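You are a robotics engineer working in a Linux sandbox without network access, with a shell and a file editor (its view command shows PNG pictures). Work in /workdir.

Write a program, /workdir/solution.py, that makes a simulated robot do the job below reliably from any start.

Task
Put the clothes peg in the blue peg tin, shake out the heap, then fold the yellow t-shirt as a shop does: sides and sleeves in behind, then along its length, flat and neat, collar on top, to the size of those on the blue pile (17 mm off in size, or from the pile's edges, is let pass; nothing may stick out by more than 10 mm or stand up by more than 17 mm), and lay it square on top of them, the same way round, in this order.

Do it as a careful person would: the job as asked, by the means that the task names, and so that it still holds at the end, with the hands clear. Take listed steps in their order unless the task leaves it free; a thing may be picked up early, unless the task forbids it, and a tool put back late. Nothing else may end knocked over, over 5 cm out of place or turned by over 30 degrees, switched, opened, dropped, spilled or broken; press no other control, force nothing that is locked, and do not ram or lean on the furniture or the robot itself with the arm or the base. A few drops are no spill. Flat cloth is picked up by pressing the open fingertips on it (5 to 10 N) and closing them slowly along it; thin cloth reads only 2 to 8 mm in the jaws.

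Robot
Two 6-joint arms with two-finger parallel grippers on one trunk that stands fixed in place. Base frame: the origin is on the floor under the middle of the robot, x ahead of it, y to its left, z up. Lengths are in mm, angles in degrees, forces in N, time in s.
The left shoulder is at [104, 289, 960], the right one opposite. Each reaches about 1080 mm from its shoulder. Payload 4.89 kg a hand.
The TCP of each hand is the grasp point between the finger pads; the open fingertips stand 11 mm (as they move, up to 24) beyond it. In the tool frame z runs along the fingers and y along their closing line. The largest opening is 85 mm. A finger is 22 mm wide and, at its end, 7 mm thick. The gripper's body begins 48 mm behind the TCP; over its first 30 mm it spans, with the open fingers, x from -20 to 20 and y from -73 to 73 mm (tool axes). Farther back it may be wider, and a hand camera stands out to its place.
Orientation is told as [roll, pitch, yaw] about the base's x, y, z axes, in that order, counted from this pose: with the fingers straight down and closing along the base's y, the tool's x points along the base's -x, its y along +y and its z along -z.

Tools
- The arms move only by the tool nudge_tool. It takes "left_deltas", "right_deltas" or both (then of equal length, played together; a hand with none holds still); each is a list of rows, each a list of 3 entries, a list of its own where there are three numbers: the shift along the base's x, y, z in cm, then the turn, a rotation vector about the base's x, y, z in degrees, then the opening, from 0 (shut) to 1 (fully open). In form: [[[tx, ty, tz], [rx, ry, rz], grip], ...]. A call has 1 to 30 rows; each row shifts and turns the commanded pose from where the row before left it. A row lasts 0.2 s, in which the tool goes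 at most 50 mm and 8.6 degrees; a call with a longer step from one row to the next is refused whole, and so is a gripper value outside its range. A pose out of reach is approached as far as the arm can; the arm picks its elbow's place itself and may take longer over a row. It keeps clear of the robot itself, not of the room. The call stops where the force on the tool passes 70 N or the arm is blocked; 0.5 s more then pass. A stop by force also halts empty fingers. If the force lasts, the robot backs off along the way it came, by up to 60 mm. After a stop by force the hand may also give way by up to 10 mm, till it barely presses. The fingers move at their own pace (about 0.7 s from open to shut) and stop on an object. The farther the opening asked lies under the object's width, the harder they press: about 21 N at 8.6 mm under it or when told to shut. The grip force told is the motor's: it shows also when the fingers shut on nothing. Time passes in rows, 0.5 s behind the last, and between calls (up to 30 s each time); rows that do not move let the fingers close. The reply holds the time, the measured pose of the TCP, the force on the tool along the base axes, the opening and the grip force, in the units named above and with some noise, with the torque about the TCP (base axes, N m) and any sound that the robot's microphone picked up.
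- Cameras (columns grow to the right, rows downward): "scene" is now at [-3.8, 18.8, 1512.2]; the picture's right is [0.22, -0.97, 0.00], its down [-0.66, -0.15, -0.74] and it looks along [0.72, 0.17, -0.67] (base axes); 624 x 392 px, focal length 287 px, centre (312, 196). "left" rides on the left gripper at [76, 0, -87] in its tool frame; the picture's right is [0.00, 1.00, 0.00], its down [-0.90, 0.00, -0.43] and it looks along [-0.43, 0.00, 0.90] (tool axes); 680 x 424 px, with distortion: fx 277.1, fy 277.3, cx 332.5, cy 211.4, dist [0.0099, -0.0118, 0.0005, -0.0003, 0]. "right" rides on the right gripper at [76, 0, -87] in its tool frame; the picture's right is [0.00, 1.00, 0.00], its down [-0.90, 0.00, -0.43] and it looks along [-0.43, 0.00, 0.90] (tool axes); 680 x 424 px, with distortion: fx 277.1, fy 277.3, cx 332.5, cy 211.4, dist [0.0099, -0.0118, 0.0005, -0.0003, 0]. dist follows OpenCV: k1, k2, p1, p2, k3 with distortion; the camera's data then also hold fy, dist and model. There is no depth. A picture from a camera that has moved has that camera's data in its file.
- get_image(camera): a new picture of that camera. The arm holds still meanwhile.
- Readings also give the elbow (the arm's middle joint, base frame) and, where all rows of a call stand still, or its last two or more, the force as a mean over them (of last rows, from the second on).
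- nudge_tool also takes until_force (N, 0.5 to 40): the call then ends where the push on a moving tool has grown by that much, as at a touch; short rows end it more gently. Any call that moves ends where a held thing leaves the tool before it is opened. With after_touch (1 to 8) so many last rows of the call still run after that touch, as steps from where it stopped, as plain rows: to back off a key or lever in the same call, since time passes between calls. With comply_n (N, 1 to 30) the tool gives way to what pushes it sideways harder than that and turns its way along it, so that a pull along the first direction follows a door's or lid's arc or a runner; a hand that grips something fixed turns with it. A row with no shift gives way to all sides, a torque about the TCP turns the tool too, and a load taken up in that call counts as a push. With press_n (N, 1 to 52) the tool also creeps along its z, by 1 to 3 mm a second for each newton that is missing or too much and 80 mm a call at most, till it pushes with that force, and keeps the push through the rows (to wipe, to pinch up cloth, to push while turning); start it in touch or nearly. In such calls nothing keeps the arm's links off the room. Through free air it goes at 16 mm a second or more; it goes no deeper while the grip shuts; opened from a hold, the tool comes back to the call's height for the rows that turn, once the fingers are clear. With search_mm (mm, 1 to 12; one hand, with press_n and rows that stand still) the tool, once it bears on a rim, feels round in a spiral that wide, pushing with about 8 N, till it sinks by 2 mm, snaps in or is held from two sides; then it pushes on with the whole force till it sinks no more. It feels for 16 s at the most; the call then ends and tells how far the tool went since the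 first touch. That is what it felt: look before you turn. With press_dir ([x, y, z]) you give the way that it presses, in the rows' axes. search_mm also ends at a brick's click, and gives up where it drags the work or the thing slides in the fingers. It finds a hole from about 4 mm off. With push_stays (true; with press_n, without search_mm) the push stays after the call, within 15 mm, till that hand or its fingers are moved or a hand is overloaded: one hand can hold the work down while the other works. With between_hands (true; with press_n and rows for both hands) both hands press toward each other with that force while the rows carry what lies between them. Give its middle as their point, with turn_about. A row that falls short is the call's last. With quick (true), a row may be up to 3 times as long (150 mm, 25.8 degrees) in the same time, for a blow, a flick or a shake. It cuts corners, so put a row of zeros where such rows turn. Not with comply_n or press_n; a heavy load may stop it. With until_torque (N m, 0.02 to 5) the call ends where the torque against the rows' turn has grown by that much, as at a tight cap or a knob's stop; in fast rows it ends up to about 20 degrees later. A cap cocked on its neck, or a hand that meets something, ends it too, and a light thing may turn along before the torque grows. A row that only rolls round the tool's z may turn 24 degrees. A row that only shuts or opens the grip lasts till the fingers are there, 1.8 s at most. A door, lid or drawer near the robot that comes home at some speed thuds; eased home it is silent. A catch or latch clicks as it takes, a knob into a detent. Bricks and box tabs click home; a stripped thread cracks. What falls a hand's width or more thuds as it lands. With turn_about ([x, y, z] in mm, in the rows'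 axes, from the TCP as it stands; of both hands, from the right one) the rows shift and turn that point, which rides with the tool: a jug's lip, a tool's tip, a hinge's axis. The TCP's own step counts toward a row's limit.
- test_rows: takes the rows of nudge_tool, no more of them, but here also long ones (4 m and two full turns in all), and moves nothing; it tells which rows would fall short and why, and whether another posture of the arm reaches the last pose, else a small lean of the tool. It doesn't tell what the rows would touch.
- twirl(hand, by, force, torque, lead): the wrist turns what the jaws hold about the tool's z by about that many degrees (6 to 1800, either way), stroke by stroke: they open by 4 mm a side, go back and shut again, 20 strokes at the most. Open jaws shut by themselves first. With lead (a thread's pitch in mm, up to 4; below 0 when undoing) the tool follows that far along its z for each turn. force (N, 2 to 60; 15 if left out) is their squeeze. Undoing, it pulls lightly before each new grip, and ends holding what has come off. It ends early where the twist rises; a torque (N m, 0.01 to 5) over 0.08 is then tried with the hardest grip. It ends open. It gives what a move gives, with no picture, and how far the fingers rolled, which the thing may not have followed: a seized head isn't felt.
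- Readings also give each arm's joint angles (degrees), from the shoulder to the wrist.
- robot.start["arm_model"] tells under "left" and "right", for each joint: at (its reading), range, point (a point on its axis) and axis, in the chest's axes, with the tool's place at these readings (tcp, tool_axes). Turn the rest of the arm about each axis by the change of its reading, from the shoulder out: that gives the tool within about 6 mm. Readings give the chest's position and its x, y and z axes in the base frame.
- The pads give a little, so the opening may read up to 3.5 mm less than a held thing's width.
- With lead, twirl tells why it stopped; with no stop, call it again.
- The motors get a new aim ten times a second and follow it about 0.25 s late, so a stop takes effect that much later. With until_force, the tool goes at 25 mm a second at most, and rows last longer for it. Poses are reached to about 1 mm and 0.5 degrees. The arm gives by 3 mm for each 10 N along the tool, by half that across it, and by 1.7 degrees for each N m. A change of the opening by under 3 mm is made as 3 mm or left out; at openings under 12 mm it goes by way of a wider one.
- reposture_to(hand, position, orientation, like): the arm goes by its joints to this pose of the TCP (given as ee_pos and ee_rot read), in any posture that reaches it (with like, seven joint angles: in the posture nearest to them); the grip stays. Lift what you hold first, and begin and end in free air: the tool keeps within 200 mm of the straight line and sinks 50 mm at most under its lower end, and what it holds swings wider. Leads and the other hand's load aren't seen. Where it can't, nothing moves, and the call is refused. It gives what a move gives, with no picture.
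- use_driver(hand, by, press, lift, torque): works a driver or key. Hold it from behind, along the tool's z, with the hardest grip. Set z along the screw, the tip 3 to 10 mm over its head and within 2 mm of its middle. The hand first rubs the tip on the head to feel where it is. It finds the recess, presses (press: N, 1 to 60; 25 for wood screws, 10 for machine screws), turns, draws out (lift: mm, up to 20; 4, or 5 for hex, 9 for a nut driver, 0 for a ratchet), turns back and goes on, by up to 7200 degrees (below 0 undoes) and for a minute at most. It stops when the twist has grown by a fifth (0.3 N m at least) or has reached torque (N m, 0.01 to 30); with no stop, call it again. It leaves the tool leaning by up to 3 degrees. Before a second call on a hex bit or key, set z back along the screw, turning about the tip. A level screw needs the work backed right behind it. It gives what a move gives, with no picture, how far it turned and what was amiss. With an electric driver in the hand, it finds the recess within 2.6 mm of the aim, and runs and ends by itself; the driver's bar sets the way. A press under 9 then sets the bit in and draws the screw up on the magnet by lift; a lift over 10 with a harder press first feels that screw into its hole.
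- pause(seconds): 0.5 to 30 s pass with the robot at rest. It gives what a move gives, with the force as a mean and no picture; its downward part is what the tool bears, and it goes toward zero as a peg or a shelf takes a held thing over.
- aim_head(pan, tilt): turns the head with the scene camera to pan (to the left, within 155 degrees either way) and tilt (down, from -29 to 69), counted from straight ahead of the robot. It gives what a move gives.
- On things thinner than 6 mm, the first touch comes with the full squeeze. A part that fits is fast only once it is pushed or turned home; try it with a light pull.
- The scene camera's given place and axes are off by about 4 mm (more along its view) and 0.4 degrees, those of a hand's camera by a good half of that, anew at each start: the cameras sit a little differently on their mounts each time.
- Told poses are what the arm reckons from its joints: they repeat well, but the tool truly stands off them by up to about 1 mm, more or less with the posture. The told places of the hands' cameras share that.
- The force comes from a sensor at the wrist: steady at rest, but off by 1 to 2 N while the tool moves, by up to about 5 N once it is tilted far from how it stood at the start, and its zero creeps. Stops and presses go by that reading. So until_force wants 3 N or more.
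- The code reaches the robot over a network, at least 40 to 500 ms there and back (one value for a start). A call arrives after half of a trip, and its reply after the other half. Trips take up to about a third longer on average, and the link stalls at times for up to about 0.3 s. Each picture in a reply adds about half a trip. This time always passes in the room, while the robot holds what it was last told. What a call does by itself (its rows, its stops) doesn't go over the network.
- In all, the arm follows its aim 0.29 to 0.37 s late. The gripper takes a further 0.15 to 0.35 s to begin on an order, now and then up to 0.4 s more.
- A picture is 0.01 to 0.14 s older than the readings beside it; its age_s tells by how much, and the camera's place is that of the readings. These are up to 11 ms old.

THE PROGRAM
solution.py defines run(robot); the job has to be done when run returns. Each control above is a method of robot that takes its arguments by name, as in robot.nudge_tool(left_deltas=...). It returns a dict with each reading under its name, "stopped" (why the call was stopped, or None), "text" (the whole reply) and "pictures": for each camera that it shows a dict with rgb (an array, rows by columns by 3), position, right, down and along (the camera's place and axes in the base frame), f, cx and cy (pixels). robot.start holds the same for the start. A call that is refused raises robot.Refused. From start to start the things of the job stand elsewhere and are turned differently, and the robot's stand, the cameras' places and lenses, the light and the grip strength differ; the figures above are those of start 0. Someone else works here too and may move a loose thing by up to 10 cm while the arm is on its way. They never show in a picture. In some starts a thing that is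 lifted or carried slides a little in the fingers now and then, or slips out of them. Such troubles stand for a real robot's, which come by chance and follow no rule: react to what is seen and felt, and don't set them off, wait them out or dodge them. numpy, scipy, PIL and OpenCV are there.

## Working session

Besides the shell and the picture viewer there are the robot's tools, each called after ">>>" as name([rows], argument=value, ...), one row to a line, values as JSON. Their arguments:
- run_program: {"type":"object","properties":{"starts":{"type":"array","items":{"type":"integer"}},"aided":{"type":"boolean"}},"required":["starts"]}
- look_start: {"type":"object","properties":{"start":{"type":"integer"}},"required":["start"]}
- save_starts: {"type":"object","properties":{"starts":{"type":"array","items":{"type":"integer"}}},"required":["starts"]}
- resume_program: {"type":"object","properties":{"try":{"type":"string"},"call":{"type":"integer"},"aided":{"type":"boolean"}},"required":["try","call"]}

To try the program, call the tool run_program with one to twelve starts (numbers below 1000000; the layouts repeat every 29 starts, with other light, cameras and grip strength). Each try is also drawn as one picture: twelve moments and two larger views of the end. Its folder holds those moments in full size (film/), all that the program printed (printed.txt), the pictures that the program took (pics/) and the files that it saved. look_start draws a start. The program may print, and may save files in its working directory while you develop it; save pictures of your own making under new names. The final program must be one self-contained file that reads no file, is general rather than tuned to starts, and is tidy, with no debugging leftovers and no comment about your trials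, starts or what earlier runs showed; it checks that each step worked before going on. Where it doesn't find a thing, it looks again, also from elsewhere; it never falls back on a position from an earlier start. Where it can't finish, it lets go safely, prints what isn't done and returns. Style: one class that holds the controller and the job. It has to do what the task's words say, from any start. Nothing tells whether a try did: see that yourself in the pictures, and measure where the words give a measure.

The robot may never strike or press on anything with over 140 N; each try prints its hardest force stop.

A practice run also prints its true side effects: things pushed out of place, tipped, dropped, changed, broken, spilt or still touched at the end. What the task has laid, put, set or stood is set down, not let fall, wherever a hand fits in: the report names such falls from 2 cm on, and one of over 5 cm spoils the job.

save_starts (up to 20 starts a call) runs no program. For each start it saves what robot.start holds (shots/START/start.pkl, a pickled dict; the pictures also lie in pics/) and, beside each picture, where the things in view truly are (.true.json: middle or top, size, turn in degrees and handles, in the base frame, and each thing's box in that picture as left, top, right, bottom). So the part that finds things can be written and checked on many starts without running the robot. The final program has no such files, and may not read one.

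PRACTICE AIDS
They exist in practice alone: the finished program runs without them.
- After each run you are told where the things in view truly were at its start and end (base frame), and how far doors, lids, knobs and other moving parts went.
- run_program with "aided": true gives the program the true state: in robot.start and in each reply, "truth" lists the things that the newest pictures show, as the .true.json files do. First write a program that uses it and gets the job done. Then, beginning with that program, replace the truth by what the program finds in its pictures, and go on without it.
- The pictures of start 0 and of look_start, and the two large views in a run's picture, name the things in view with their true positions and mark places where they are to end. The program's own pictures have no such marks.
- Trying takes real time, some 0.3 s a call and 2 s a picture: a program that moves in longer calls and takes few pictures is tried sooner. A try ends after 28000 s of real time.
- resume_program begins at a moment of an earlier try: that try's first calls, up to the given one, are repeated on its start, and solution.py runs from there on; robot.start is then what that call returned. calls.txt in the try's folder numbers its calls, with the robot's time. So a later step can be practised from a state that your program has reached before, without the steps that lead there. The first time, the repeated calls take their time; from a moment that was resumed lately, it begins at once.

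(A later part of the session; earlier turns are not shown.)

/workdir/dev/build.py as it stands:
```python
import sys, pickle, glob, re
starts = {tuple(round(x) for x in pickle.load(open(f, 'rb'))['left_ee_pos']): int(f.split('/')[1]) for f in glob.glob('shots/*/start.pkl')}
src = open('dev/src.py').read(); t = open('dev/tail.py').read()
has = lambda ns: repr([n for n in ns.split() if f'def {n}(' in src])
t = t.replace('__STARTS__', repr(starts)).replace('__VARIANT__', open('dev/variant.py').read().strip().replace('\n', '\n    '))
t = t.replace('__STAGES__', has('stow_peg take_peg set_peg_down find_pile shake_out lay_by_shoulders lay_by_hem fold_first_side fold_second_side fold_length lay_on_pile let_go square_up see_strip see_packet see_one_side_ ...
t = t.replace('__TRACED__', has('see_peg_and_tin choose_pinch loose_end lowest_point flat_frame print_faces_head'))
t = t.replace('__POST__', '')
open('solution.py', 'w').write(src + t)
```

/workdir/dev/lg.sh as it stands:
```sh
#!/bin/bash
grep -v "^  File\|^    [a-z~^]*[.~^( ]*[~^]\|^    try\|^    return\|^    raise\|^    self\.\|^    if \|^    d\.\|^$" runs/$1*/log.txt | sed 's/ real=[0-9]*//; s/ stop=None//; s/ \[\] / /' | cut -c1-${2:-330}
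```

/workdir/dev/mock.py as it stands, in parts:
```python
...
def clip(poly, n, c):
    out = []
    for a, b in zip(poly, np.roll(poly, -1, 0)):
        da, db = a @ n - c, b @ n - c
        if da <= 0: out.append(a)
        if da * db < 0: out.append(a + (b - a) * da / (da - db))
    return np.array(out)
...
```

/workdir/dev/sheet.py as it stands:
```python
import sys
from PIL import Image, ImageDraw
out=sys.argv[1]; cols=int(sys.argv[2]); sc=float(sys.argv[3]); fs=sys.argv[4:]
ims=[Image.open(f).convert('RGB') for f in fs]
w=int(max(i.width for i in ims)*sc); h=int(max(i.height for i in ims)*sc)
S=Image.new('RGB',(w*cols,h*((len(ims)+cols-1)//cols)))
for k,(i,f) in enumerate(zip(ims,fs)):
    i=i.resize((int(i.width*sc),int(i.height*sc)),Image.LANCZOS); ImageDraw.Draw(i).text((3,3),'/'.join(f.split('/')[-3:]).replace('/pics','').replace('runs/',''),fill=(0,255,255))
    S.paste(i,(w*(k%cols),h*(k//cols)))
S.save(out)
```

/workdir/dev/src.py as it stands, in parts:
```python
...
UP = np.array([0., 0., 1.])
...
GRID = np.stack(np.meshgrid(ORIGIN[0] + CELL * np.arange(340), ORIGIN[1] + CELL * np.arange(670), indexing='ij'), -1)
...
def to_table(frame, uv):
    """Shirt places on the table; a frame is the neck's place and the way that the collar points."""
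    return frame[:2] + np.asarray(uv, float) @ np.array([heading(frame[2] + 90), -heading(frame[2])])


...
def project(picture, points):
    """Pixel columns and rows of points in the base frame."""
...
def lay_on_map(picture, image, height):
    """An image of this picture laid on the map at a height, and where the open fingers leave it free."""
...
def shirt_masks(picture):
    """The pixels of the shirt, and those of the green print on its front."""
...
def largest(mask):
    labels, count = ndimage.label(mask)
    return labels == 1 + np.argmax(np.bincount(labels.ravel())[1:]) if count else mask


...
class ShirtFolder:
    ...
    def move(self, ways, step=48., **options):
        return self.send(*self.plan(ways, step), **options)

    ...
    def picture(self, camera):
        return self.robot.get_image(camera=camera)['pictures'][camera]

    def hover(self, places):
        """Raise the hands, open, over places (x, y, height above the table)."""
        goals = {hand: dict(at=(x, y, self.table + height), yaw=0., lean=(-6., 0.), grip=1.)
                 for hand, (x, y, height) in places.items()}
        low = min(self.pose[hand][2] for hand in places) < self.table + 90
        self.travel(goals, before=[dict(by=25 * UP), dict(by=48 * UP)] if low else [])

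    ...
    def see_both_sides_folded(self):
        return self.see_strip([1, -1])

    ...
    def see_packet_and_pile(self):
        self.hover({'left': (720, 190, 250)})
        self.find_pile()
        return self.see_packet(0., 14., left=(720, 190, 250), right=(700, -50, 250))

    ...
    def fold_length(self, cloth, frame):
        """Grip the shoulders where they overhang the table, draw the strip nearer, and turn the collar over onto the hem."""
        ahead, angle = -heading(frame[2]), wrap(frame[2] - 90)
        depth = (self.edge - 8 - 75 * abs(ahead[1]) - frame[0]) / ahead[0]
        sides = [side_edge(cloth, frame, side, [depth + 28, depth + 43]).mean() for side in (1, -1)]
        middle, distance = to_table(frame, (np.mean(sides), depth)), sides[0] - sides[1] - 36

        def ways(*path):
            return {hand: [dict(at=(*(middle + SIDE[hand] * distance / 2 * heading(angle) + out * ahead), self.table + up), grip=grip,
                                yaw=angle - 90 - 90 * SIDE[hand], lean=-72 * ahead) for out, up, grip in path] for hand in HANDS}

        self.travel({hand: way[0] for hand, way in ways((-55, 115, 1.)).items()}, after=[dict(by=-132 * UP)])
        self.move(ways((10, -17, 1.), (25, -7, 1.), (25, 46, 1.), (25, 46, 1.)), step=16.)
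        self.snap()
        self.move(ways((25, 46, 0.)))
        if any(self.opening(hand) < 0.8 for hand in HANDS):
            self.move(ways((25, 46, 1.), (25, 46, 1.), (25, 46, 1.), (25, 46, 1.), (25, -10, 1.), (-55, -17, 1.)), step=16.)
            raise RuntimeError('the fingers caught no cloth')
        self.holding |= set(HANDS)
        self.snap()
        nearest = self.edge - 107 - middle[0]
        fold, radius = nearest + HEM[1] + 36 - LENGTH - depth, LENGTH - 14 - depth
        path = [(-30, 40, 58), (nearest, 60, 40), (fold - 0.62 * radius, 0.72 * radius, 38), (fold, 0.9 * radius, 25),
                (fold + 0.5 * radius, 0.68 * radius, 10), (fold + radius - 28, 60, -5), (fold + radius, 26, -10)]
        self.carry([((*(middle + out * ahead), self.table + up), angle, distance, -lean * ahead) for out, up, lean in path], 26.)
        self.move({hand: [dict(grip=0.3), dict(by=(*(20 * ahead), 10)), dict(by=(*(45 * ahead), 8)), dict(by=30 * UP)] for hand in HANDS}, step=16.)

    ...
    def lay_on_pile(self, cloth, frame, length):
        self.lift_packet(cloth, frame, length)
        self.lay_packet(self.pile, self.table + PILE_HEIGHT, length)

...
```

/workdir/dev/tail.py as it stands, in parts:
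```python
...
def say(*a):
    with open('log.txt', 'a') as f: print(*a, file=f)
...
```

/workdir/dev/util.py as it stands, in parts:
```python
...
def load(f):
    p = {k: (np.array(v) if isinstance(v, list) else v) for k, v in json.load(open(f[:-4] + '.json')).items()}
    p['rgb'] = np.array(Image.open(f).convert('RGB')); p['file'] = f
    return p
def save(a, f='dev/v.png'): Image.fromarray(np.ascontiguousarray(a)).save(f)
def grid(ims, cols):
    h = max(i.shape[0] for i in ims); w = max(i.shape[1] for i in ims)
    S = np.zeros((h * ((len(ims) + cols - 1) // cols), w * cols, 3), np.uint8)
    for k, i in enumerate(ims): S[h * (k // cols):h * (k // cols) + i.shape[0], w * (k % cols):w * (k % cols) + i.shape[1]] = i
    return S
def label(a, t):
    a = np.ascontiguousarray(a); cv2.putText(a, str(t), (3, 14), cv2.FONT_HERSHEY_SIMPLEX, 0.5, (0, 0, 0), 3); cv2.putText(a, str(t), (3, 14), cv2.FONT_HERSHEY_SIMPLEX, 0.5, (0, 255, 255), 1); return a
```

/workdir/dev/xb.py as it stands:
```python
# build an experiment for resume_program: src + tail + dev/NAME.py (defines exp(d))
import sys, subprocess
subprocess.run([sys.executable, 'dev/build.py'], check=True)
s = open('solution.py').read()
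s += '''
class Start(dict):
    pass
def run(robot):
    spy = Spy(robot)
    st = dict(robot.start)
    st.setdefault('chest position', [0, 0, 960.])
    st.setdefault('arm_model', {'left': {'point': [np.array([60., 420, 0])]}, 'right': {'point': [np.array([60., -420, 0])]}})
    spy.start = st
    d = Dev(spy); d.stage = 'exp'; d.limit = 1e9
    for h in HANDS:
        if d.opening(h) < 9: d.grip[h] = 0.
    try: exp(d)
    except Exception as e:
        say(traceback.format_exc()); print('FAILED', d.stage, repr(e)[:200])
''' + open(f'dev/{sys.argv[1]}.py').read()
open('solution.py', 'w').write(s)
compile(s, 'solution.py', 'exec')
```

```bash
cd /workdir; bash dev/lg.sh 028_start2 400; ls runs/028_start2/pics
```

```text
== see_strip [[1, -1]] {} t=0
n=1 t=211.5 rows=[1, 1] L [777.9, 218.9, 1094.0] F[-0.3, 0.0, -0.3] o=85.1 R [677.0, 0.4, 1093.7] F[0.4, 0.1, 0.1] o=85.1 
    TRUTH 2 {'camera': 'left'} {'corners': [[580.0, 134.0, 745.0], [556.0, -48.0, 746.0], [968.0, -51.0, 751.0], [972.0, 142.0, 749.0]], 'top_z': 766.0, 'own_corners': [[967.0, 115.0, 752.0], [955.0, 22.0, 751.0], [625.0, 79.0, 754.0], [650.0, -3.0, 762.0]], 'lies_open': 0.53, 'neck': [568.0, 54.0, 714.0]}
    EXPECT a side is not folded straight [8.0, (-5.5, 0.0), (-6.0, 7.0)]
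    -> ['#', [538.9, 32.6, 181.0]]
== fold_length ['#', [538.9, 32.6, 181.0]] {} t=211
n=4 t=216.4 rows=[19, 19] L [502.6, 114.0, 732.8] F[-0.5, -0.2, -1.4] o=85.1 R [503.3, -38.0, 733.8] F[3.4, 3.9, 0.7] o=85.1 
n=5 t=219.6 rows=[12, 12] L [581.3, 111.4, 793.3] F[-0.3, -0.1, -1.7] o=85.1 R [582.8, -37.6, 793.3] F[3.4, 4.4, 0.0] o=85.1 
    TRUTH 7 {'camera': 'left'} {'corners': [[576.0, 129.0, 756.0], [560.0, -49.0, 765.0], [968.0, -51.0, 751.0], [972.0, 142.0, 749.0]], 'top_z': 771.0, 'own_corners': [[967.0, 115.0, 752.0], [955.0, 22.0, 751.0], [625.0, 79.0, 754.0], [650.0, -3.0, 762.0]], 'lies_open': 0.54, 'neck': [555.0, 55.0, 738.0]}
    TRUTH 8 {'camera': 'right'} {'corners': [[576.0, 129.0, 756.0], [560.0, -49.0, 765.0], [968.0, -51.0, 751.0], [972.0, 142.0, 749.0]], 'top_z': 771.0, 'own_corners': [[967.0, 115.0, 752.0], [955.0, 22.0, 751.0], [625.0, 79.0, 753.0], [650.0, -3.0, 762.0]], 'lies_open': 0.54, 'neck': [555.0, 55.0, 738.0]}
n=9 t=222.1 rows=[1, 1] L [581.2, 111.3, 793.2] F[-0.3, 0.1, -1.8] o=2.9 R [582.7, -37.4, 793.3] F[3.6, 4.3, 0.2] o=3.2 
    TRUTH 11 {'camera': 'left'} {'corners': [[592.0, 127.0, 791.0], [588.0, -50.0, 793.0], [968.0, -51.0, 751.0], [972.0, 142.0, 749.0]], 'top_z': 800.0, 'own_corners': [[967.0, 115.0, 752.0], [955.0, 22.0, 751.0], [627.0, 80.0, 758.0], [653.0, -3.0, 762.0]], 'lies_open': 0.51, 'neck': [572.0, 50.0, 770.0]}
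n=13 t=228.6 rows=[26, 26] L [856.1, 116.0, 789.5] F[-0.9, -0.1, 0.0] o=2.5 R [855.8, -32.6, 790.5] F[0.1, -0.5, 0.0] o=3.2 
n=14 t=231.8 rows=[10, 10] L [916.3, 117.7, 837.7] F[-1.0, -0.1, -0.4] o=25.6 R [915.6, -34.4, 837.8] F[1.2, 0.3, -0.3] o=25.3 
n=15 t=235.3 rows=[14] L [718.4, 189.5, 1013.8] F[-0.2, 0.0, -0.6] o=85.1 R [915.4, -34.2, 837.9] F[0.9, 0.3, -0.6] o=25.3 
== find_pile {} t=235
n=16 t=239.0 rows=[15] L [718.8, 189.0, 1013.7] F[-0.2, 0.0, -0.5] o=85.1 R [760.8, -299.1, 1073.8] F[0.3, 0.3, 0.1] o=85.1 
    TRUTH 17 {'camera': 'right'} {'corners': [[682.0, 137.0, 761.0], [682.0, -50.0, 757.0], [881.0, -43.0, 769.0], [879.0, 143.0, 744.0]], 'top_z': 780.0, 'own_corners': [[873.0, 115.0, 752.0], [857.0, 23.0, 746.0], [797.0, 74.0, 755.0], [739.0, 86.0, 747.0]], 'lies_open': 0.28, 'neck': [889.0, 56.0, 742.0]}
    -> [838.0, -300.2, -3.4]
== see_packet [0.0, 14.0] {'left': [720, 190, 250], 'right': [700, -50, 250]} t=239
n=18 t=241.0 rows=[6, 6] L [718.1, 189.1, 1014.3] F[-0.7, -0.2, -0.6] o=85.1 R [696.7, -49.7, 1014.3] F[0.8, 0.4, -0.5] o=85.1 
    EXPECT the folded shirt is off in size [7.5, -11.07]
    EXPECT the folded shirt is not neat [1.36, -0.14, -10.91]
    -> ['#', [895.5, 40.4, -0.5], 217.93]
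== lay_on_pile ['#', [895.5, 40.4, -0.5], 217.93] {} t=241
n=21 t=243.7 rows=[7, 7] L [821.4, 136.1, 769.3] F[-1.6, -0.4, 0.2] o=42.0 R [817.9, -50.9, 769.1] F[1.7, -0.2, 0.6] o=42.0 
n=22 t=245.8 rows=[7, 7] ['press_n', 'press_dir'] L [821.8, 118.7, 771.4] F[-1.4, 2.5, 9.4] o=5.5 R [819.3, -32.1, 769.2] F[0.6, -3.2, 8.7] o=5.5 
    TRUTH 24 {'camera': 'left'} {'corners': [[689.0, 138.0, 765.0], [687.0, -49.0, 761.0], [875.0, -34.0, 776.0], [871.0, 138.0, 759.0]], 'top_z': 784.0, 'own_corners': [[873.0, 113.0, 752.0], [858.0, 24.0, 746.0], [801.0, 73.0, 753.0], [741.0, 86.0, 748.0]], 'lies_open': 0.26, 'neck': [890.0, 56.0, 742.0]}
n=26 t=249.4 rows=[13, 13] L [669.1, 118.3, 974.6] F[-0.5, 0.1, -1.4] o=5.1 R [666.8, -31.0, 974.8] F[2.3, 1.9, -0.5] o=5.5 
n=27 t=255.9 rows=[29, 29] L [857.6, -226.1, 818.2] F[-1.3, 1.0, 2.3] o=5.1 R [850.3, -375.3, 818.0] F[2.4, 2.0, 1.2] o=5.5 
    TRUTH 29 {'camera': 'left'} {'corners': [[733.0, -389.0, 795.0], [904.0, -380.0, 818.0], [914.0, -210.0, 822.0], [742.0, -202.0, 802.0]], 'top_z': 847.0, 'own_corners': [[917.0, -238.0, 821.0], [914.0, -327.0, 793.0], [857.0, -273.0, 794.0], [791.0, -256.0, 787.0]], 'lies_open': 0.25, 'neck': [938.0, -290.0, 810.0]}
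n=31 t=259.0 rows=[8, 8] L [859.6, -198.0, 871.3] F[-0.6, 0.7, -1.6] o=25.3 R [848.8, -403.2, 873.7] F[2.1, 2.0, -0.1] o=25.6 
== square_up {} t=259
n=32 t=262.3 rows=[13] L [692.1, 308.1, 1131.1] F[0.1, -0.1, -0.2] o=84.7 R [848.9, -402.7, 873.3] F[2.2, 1.8, 0.0] o=25.6 
== see_packet [-3.37, 54.0] {'right': [763.0, -300.18, 310]} t=262
n=33 t=264.0 rows=[5] L [692.3, 307.8, 1131.0] F[0.0, 0.2, -0.3] o=84.7 R [759.9, -299.5, 1071.2] F[0.9, 0.5, -0.5] o=84.7 
    TRUTH 34 {'camera': 'right'} {'corners': [[733.0, -389.0, 794.0], [928.0, -395.0, 805.0], [930.0, -205.0, 789.0], [739.0, -202.0, 800.0]], 'top_z': 819.0, 'own_corners': [[931.0, -238.0, 793.0], [916.0, -327.0, 788.0], [855.0, -274.0, 796.0], [791.0, -256.0, 787.0]], 'lies_open': 0.28, 'neck': [941.0, -291.0, 785.0]}
    EXPECT the folded shirt is off in size [4.0, -11.33]
    EXPECT the folded shirt is not neat [2.56, 1.04, -7.33]
    -> ['#', [946.0, -305.6, -1.9], 217.67]
    EXPECT the shirt does not lie square on the pile [4.69]
128_left.json
128_left.png
129_right.json
129_right.png
132_scene.json
132_scene.png
133_left.json
133_left.png
134_right.json
134_right.png
136_scene.json
136_scene.png
137_left.json
137_left.png
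138_right.json
138_right.png
144_right.json
144_right.png
146_left.json
146_left.png
147_right.json
147_right.png
150_scene.json
150_scene.png
151_left.json
151_left.png
152_right.json
152_right.png
155_scene.json
155_scene.png
156_left.json
156_left.png
157_right.json
157_right.png
161_right.json
161_right.png
```

View /workdir/runs/028_start2/film.png

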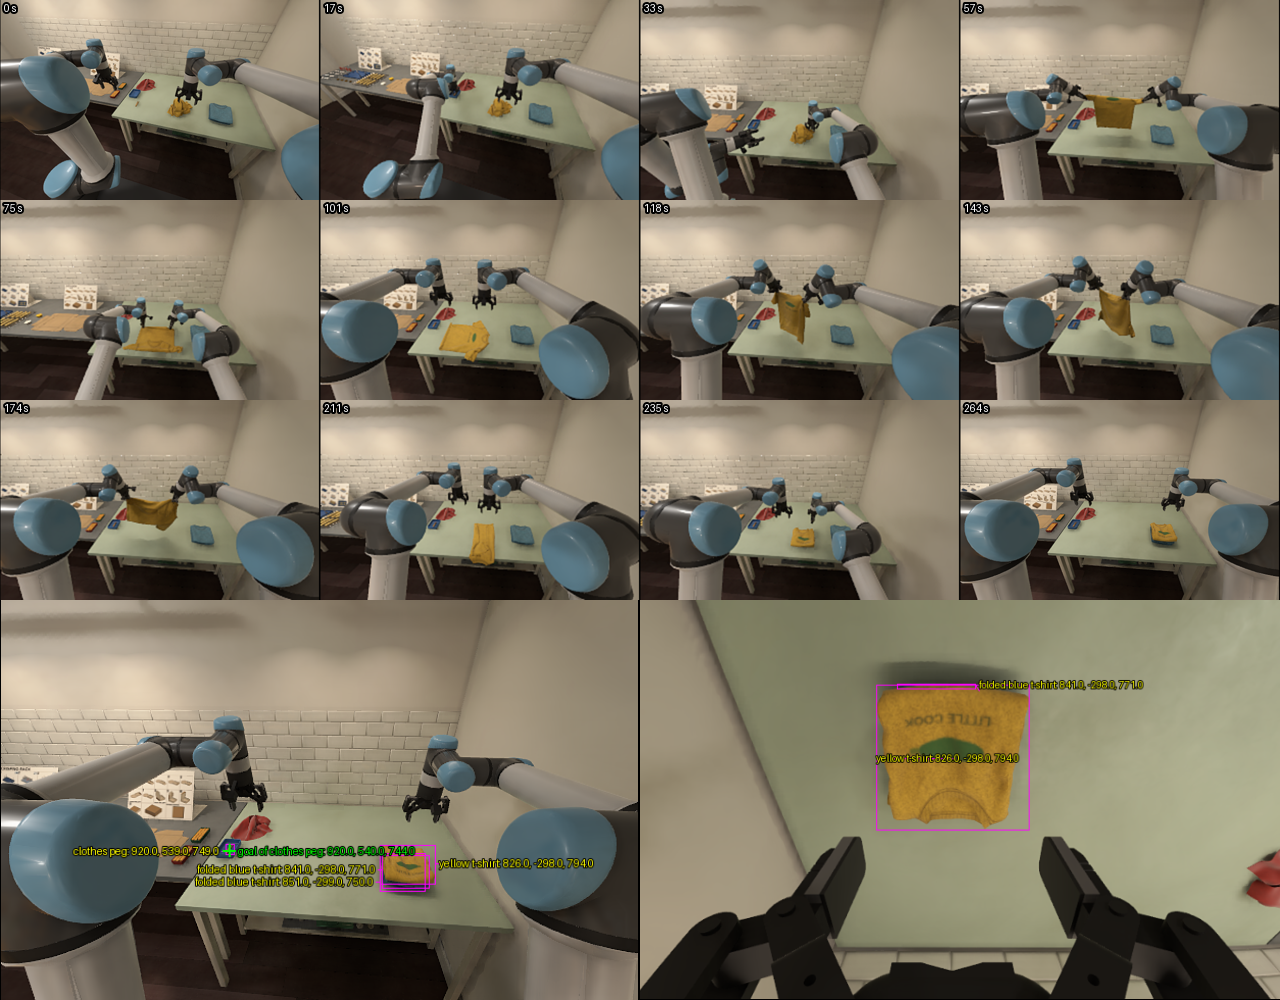

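```bash
cd /workdir; P=runs/028_start2/pics; python dev/sheet.py dev/v.png 3 0.8 $P/133_left.png $P/134_right.png $P/137_left.png $P/138_right.png $P/146_left.png $P/147_right.png $P/151_left.png $P/152_right.png $P/156_left.png $P/157_right.png $P/161_right.png $P/155_scene.png
```

```text
(no output)
```

View /workdir/dev/v.png

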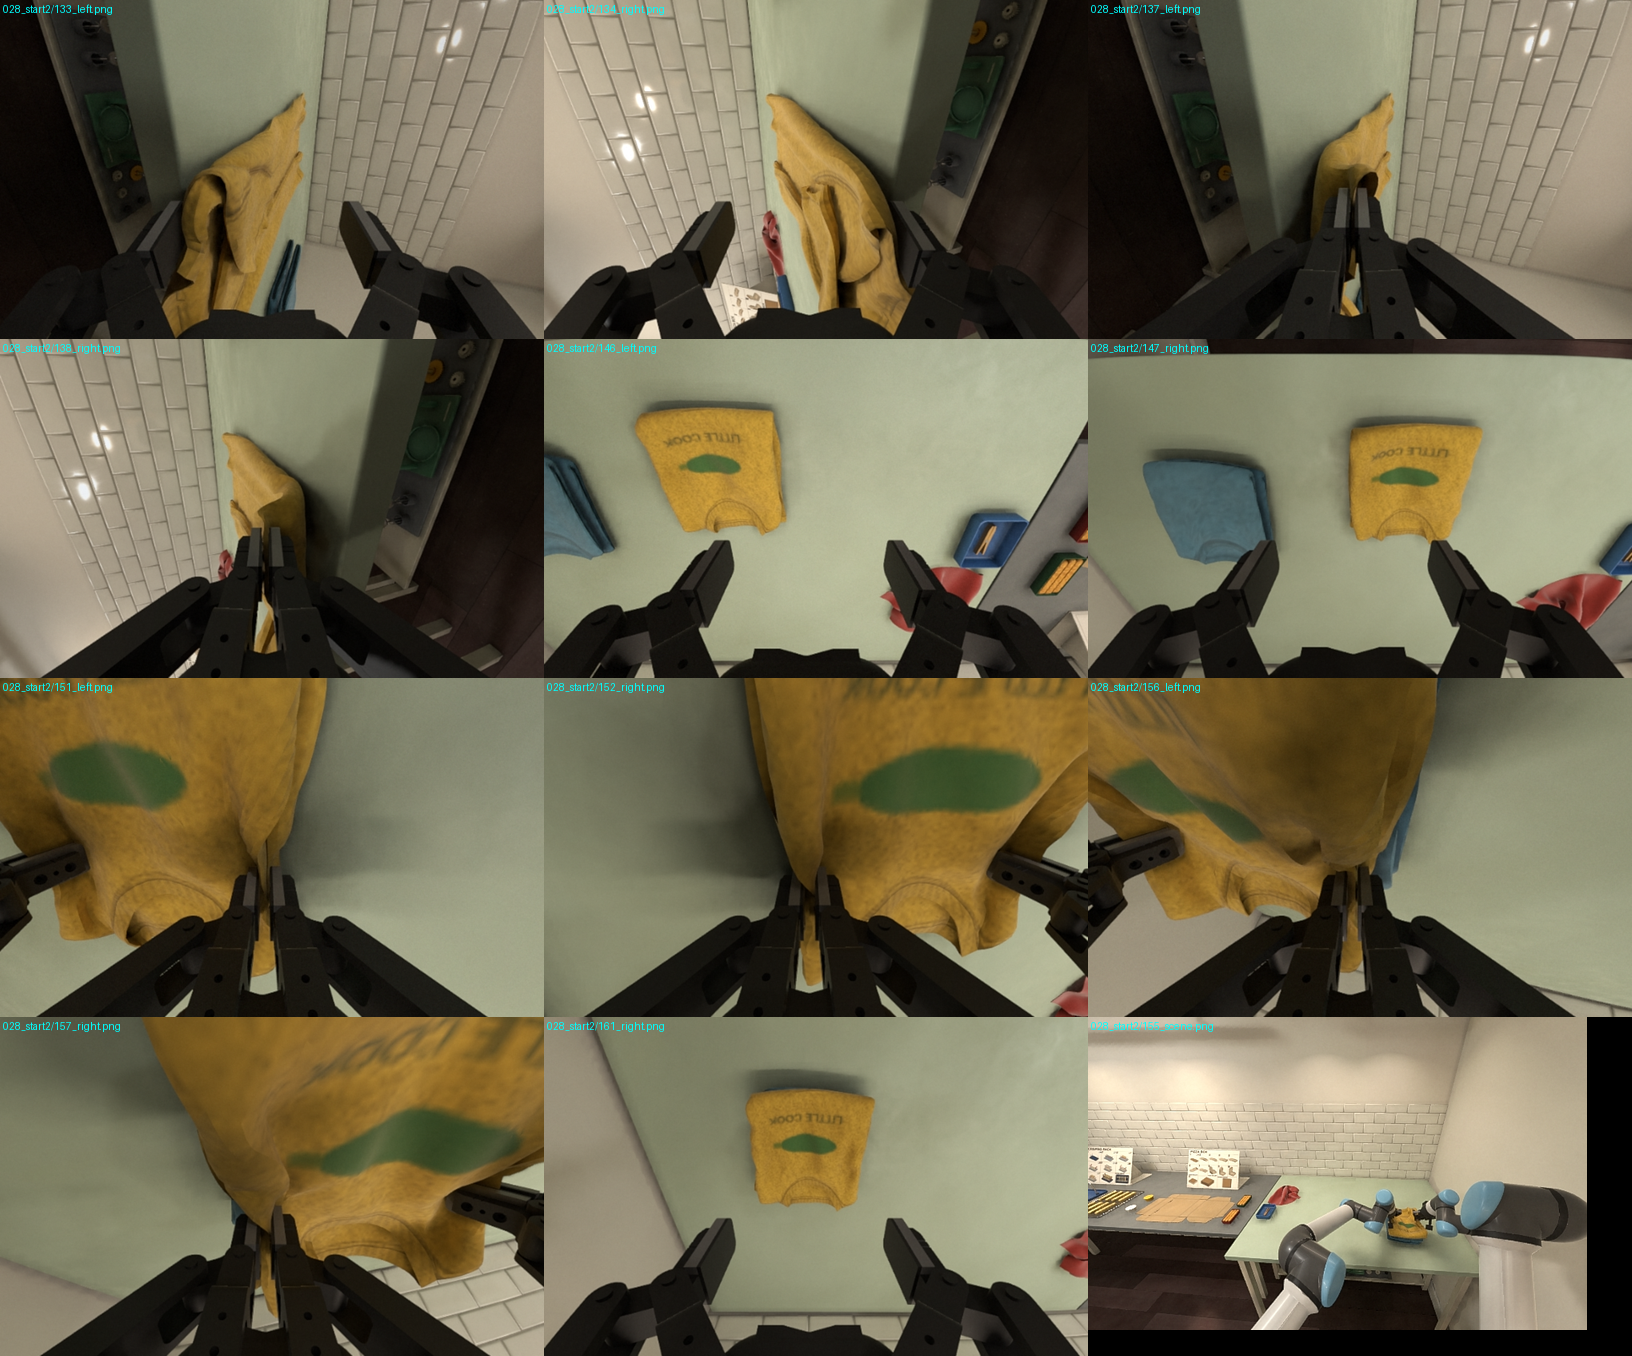

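```bash
cd /workdir; cat dev/util.py | head -50; cat runs/028_start2/pics/146_left.json; grep -h -A3 "== find_pile" runs/026_start*/log.txt runs/023*/log.txt | grep TRUTH | sed "s/.*'top_z': \([0-9.]*\).*lies_open': \([0-9.]*\).*/\1 \2/" | tr '\n' ';'; echo; grep -h -A4 "== see_strip \[\[1, -1" runs/026_start*/log.txt | grep TRUTH | sed "s/.*'top_z': \([0-9.]*\).*/\1/" | tr '\n' ' '; echo; grep -h -A4 "== see_strip \[\[1\]" runs/026_start*/log.txt | grep TRUTH | sed "s/.*'top_z': \([0-9.]*\).*/\1/" | tr '\n' ' '
```

```text
import json, glob, numpy as np, cv2
from PIL import Image
def load(f):
    p = {k: (np.array(v) if isinstance(v, list) else v) for k, v in json.load(open(f[:-4] + '.json')).items()}
    p['rgb'] = np.array(Image.open(f).convert('RGB')); p['file'] = f
    return p
def save(a, f='dev/v.png'): Image.fromarray(np.ascontiguousarray(a)).save(f)
def grid(ims, cols):
    h = max(i.shape[0] for i in ims); w = max(i.shape[1] for i in ims)
    S = np.zeros((h * ((len(ims) + cols - 1) // cols), w * cols, 3), np.uint8)
    for k, i in enumerate(ims): S[h * (k // cols):h * (k // cols) + i.shape[0], w * (k % cols):w * (k % cols) + i.shape[1]] = i
    return S
def label(a, t):
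    a = np.ascontiguousarray(a); cv2.putText(a, str(t), (3, 14), cv2.FONT_HERSHEY_SIMPLEX, 0.5, (0, 0, 0), 3); cv2.putText(a, str(t), (3, 14), cv2.FONT_HERSHEY_SIMPLEX, 0.5, (0, 255, 255), 1); return a
{"position": [634.2, 189.4, 1092.3], "right": [-0.0004, 1.0, 0.0038], "down": [0.8541, -0.0017, 0.5201], "along": [0.5201, 0.0034, -0.8541], "f": 277.1, "cx": 332.5, "cy": 211.4, "fy": 277.3, "dist": [0.0099, -0.0118, 0.0005, -0.0003, 0], "model": "radial", "age_s": 0.113}778.0 0.29;793.0 0.25;798.0 0.26;786.0 0.28;785.0 0.27;796.0 0.27;775.0 0.28;801.0 0.27;786.0 0.27;798.0 0.25;779.0 0.27;812.0 0.14;779.0 0.28;798.0 0.28;791.0 0.27;796.0 0.28;794.0 0.27;801.0 0.26;793.0 0.27;790.0 0.27;
776.0 771.0 776.0 769.0 774.0 779.0 777.0 769.0 768.0 766.0 770.0 769.0 774.0 778.0 770.0 772.0 773.0 772.0 771.0 771.0 776.0 773.0 
764.0 761.0 766.0 765.0 771.0 764.0 764.0 763.0 762.0 762.0 769.0 762.0 765.0 768.0 766.0 762.0 762.0 761.0 769.0 765.0 763.0 760.0 
```

```bash
cd /workdir; cat > dev/st.py <<'EOF'
import sys,re; sys.path.insert(0,'/workdir')
exec(open('dev/util.py').read()); exec(open('dev/src.py').read())
def stereo(pics, centre, z0, z1, half=135, win=5.):
    xs = np.arange(-half, half + 1, 1.); G = np.stack(np.meshgrid(centre[0] + xs, centre[1] + xs, indexing='ij'), -1)
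    ims = []
    for p in pics:
        g = np.log(p['rgb'].astype(np.float32) @ np.float32([.5, .4, .1]) + 8)
        ims.append(cv2.GaussianBlur(g, (0, 0), 0.6) - cv2.GaussianBlur(g, (0, 0), 3))
    zs = np.arange(z0, z1, 1.); S = []
    for z in zs:
        W = []
        for p, im in zip(pics, ims):
            c, r = project(p, np.dstack([G, np.full(G.shape[:2], z)]))
            w = cv2.remap(im, c.astype(np.float32), r.astype(np.float32), cv2.INTER_LINEAR)
            W.append(w / np.sqrt(cv2.GaussianBlur(w * w, (0, 0), 3) + 1e-5))
        B = lambda a: cv2.GaussianBlur(a, (0, 0), win)
        S.append(np.mean([B(W[i] * W[j]) / np.sqrt(B(W[i] ** 2) * B(W[j] ** 2)) for i in range(len(W)) for j in range(i)], 0))
    S = ndimage.gaussian_filter1d(np.array(S), 1, axis=0)
    H = zs[S.argmax(0)]; Q = S.max(0)
    H = ndimage.median_filter(H, 5)
    inside = np.ones(H.shape, bool)
    for p in pics:
        c, r = project(p, np.dstack([G, H])); m = shirt_masks(p)[0].astype(np.float32)
        inside &= cv2.remap(m, c.astype(np.float32), r.astype(np.float32), cv2.INTER_LINEAR) > .5
    rgb = cv2.remap(pics[-1]['rgb'], c.astype(np.float32), r.astype(np.float32), cv2.INTER_LINEAR)
    return H, Q, inside, rgb
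def show(H, Q, inside, rgb, base, text=''):
    ok = inside & (Q > .35)
    col = cv2.applyColorMap(np.clip((H - base) / 60 * 255, 0, 255).astype(np.uint8), cv2.COLORMAP_TURBO)[..., ::-1].copy()
    col[((H - base) // 10 != np.roll((H - base) // 10, 1, 0)) | ((H - base) // 10 != np.roll((H - base) // 10, 1, 1))] //= 2
    col[~ok] = 0
    t = f'{text} med {np.median(H[ok]) - base:.0f} p95 {np.percentile(H[ok], 95) - base:.0f} p99.5 {np.percentile(H[ok], 99.5) - base:.0f}'
    return label(np.hstack([rgb[::-1, ::-1], col[::-1, ::-1]]), t)
if __name__ == '__main__':
    out = []
    for f in sorted(glob.glob(f'runs/{sys.argv[1]}*/log.txt')):
        d = f[:-8]; files = sorted(glob.glob(d + '/pics/*.png')); P = {x: json.load(open(x[:-4] + '.json'))['position'] for x in files}
        tz = [re.search(r"top_z': ([\d.]+)", l)[1] for l in open(f) if "'lies_open': 0.2" in l and "'right'" in l]
        for a, b in zip(files, files[1:]):
            if a.endswith('left.png') and b.endswith('right.png') and abs(P[a][2] - 1092) < 8 and abs(P[a][1] - 190) < 8 and abs(P[b][1] + 50) < 8:
                pics = [load(a), load(b)]
                m = lay_on_map(pics[1], shirt_masks(pics[1])[0], 760)[0] > .5
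                out.append(show(*stereo(pics, GRID[largest(m)].mean(0), 736, 812), 740, d[5:] + ' ' + a.split('/')[-1][:3]))
        print(d, tz)
    save(grid(out[:int(sys.argv[2])], 3))
EOF
python dev/st.py '02[68]' 30
```

```text
runs/026_start0 ['778.0']
runs/026_start1 ['793.0', '798.0']
runs/026_start11 ['786.0']
runs/026_start12 []
runs/026_start15 ['785.0', '796.0']
runs/026_start2 ['775.0', '801.0']
runs/026_start21 ['786.0', '798.0']
runs/026_start3 ['779.0']
runs/026_start5 ['779.0', '798.0']
runs/026_start6 ['791.0', '796.0']
runs/026_start7 ['794.0', '801.0']
runs/026_start8 ['793.0', '790.0']
runs/028_start2 ['780.0', '819.0']/workdir/dev/st.py:17: RuntimeWarning: invalid value encountered in divide
  S.append(np.mean([B(W[i] * W[j]) / np.sqrt(B(W[i] ** 2) * B(W[j] ** 2)) for i in range(len(W)) for j in range(i)], 0))
```

View /workdir/dev/v.png

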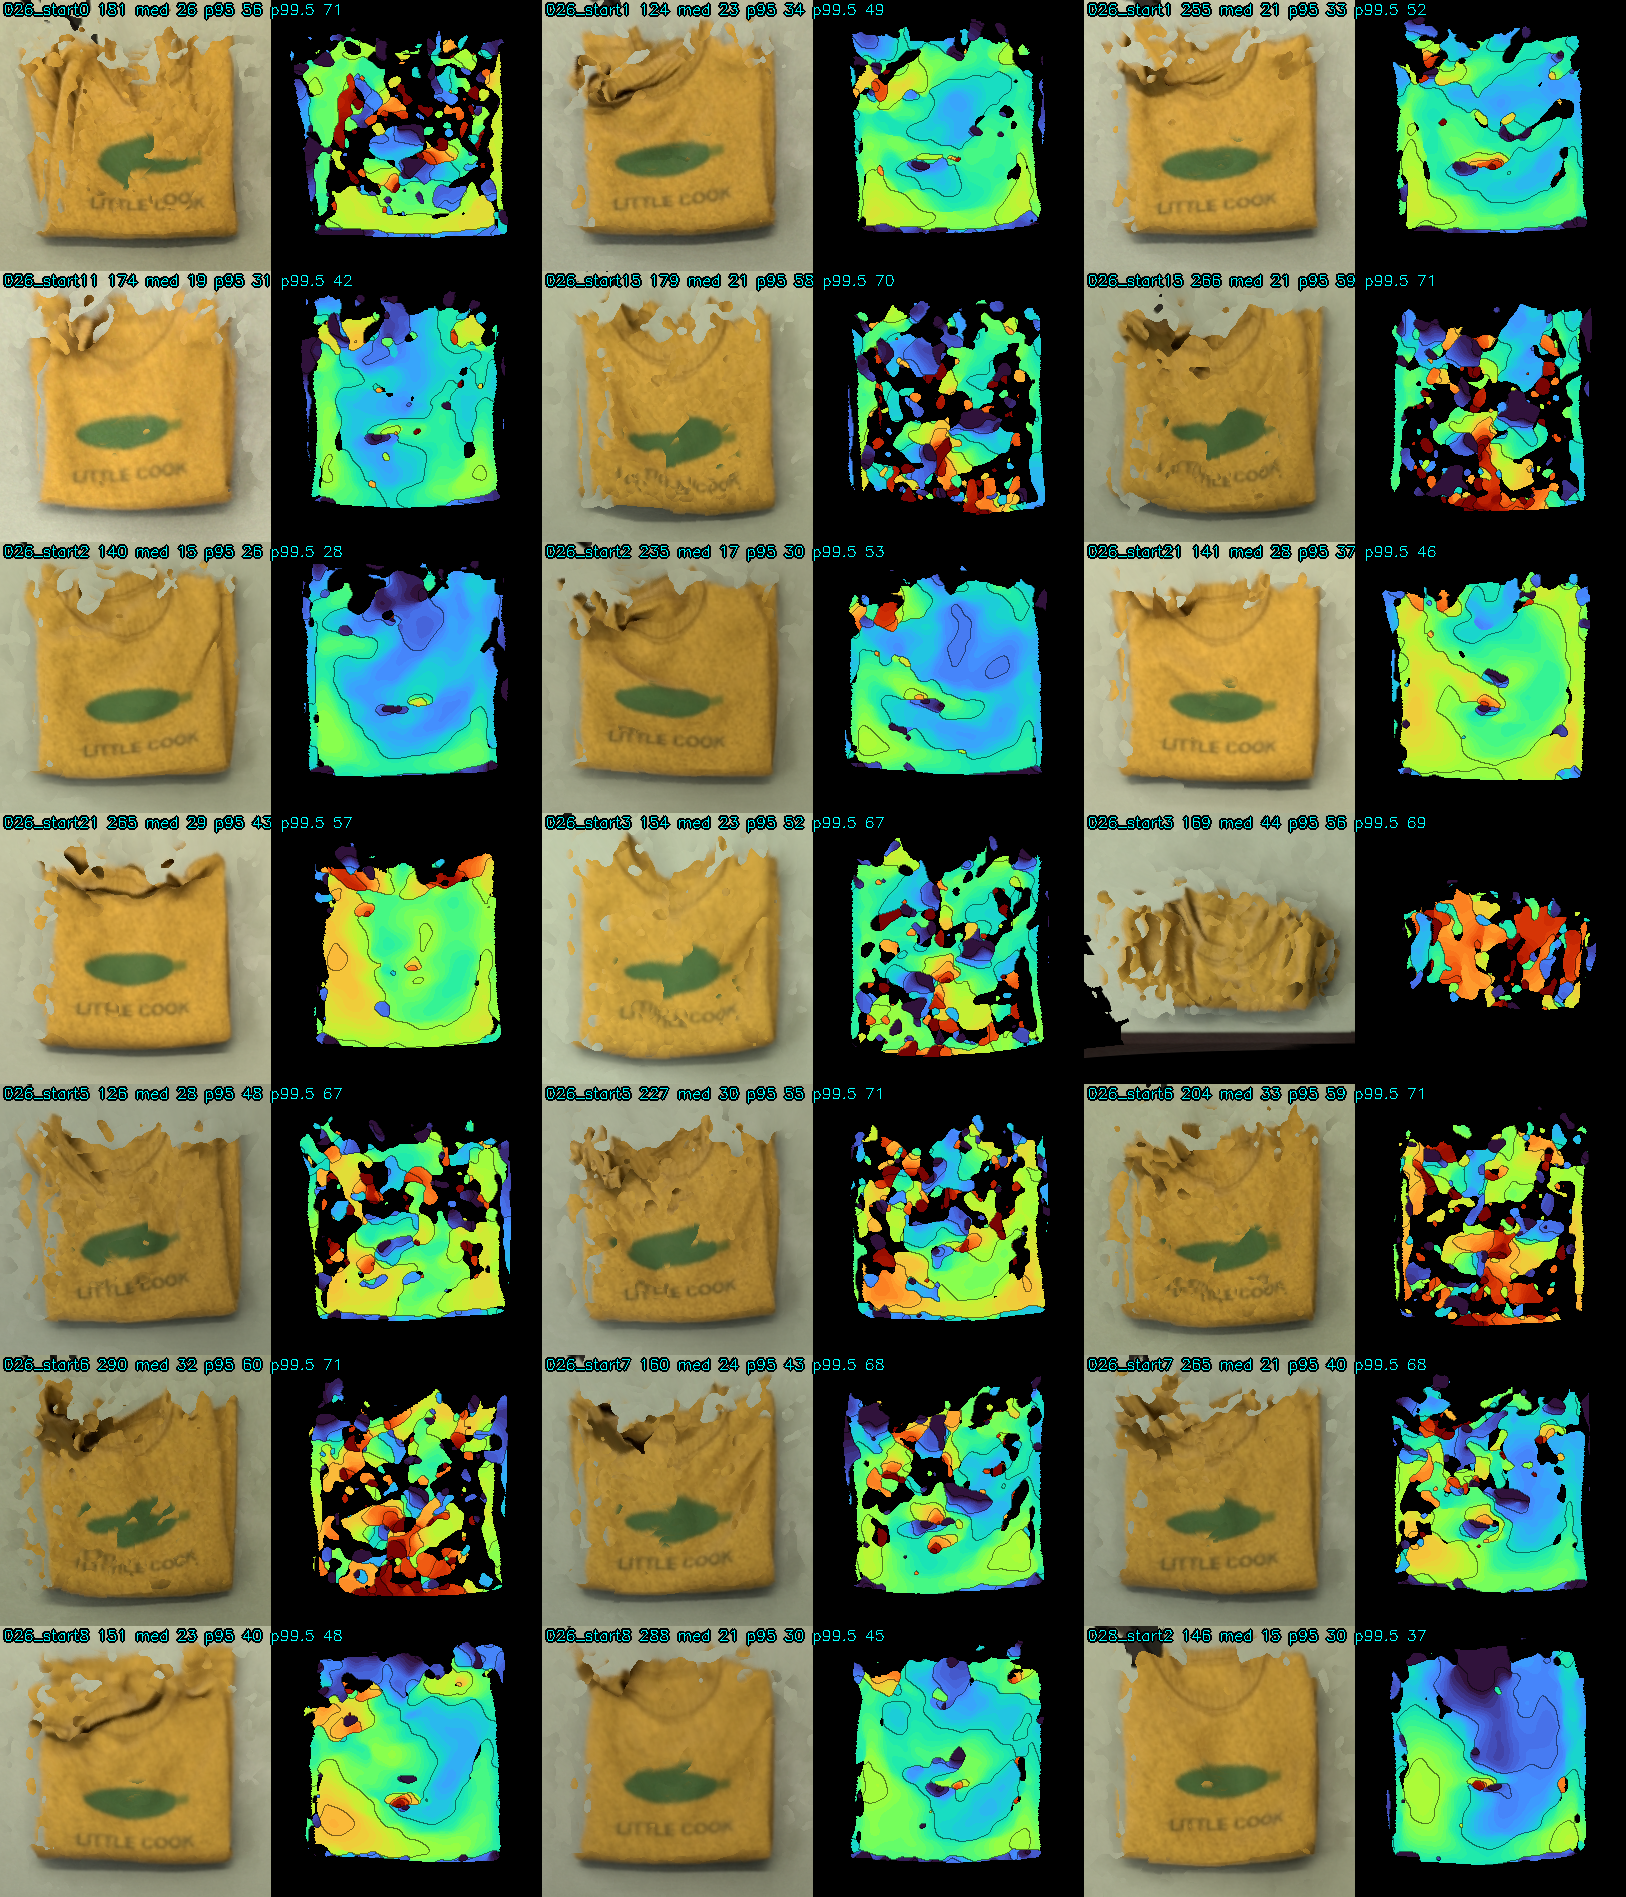

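```bash
cd /workdir
cat > dev/x8.py <<'EOF'
def views(d, centre, tag, base=0.):
    for dy in (50, -50):
        d.move({'right': [dict(at=(centre[0] - 50, centre[1] + dy, d.table + base + 200), yaw=0., lean=(-6., 0.), grip=1.)]})
        p = d.picture('right')
        pickle.dump((p, centre, base), open(f'view_{tag}_{dy}.pkl', 'wb'))
    say('VIEWS', tag)
def pat(d, hand, places, base, yaw, grip=0., force=10.):
    for p in places:
        d.move({hand: [dict(at=(*p, d.table + base + 55), yaw=yaw, lean=15, grip=grip), dict(by=-45 * UP)]})
        d.move({hand: [{}, {}, {}]}, press_n=force, press_dir=[0., 0., -1.])
        d.move({hand: [dict(by=50 * UP)]}, step=25.)
def exp(d):
    d.edge = 589.1; d.pile = np.array([838.5, -298.8, -3.7]); d.snaps = ()
    global FUSSY_TIME
    FUSSY_TIME = 0
    cloth, frame = d.see_both_sides_folded()
    d.hover({'left': (720, 390, 300)})
    views(d, to_table(frame, (0, 180)), 'a')
    pat(d, 'right', [to_table(frame, (-84, v)) for v in (100, 140, 180, 220)], 0., 0.)
    views(d, to_table(frame, (0, 180)), 'b')
    d.fold_length(*d.see_both_sides_folded())
    cloth, frame, length = d.see_packet_and_pile()
    d.hover({'left': (720, 390, 300)})
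    views(d, to_table(frame, (0, 115)), 'c')
    pat(d, 'right', [to_table(frame, uv) for uv in ((75, 100), (75, 140), (75, 190), (-75, 195))], 0., 0.)
    views(d, to_table(frame, (0, 115)), 'd')
    d.lay_on_pile(*d.see_packet_and_pile())
    d.hover({'left': (720, 390, 300)})
    views(d, d.pile[:2], 'e', 42.)
    print(d.flaws)
EOF
sed -i 's/fold, radius = nearest + HEM\[1\] + 36 - LENGTH - depth, LENGTH - 14 - depth/fold, radius = nearest + HEM[1] + 50 - LENGTH - depth, LENGTH - depth/' dev/src.py; grep -n "fold, radius" dev/src.py
python dev/xb.py x8
```

```text
1002:        fold, radius = nearest + HEM[1] + 50 - LENGTH - depth, LENGTH - depth
```

>>> resume_program(try="026_start2", call=99, aided=true)

```text
start 2: the program ran to its end; ended at 329 s after 76 calls; force stops 0; side effects: none; picture: runs/029_start2/film.png
truly, at the start (base frame, mm): clothes peg middle [784.0, 458.0, 745.0], turned -87.0 degrees; peg tin top [920.0, 540.0, 744.0], turned -90.0 degrees; yellow t-shirt middle [813.0, 54.0, 772.0], its own corners (two of the hem, then the upper outer ends) [[734.0, 50.0, 741.0], [806.0, 59.0, 741.0], [862.0, -44.0, 741.0], [758.0, 131.0, 741.0]], the middle of its top edge [897.0, 32.0, 745.0], 20% lying open
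truly, at the end (base frame, mm): clothes peg middle [920.0, 539.0, 749.0], turned -90.0 degrees; peg tin top [920.0, 540.0, 744.0], turned -90.0 degrees; yellow t-shirt middle [825.0, -295.0, 793.0], its own corners (two of the hem, then the upper outer ends) [[913.0, -228.0, 791.0], [897.0, -322.0, 787.0], [869.0, -272.0, 792.0], [810.0, -268.0, 795.0]], the middle of its top edge [947.0, -291.0, 783.0], 30% lying open; folded blue t-shirt middle [841.0, -298.0, 771.0], turned -94.0 degrees; folded blue t-shirt middle [851.0, -299.0, 750.0], turned -97.0 degrees; blue peg tin middle [920.0, 540.0, 755.0], turned -90.0 degrees
[]
```

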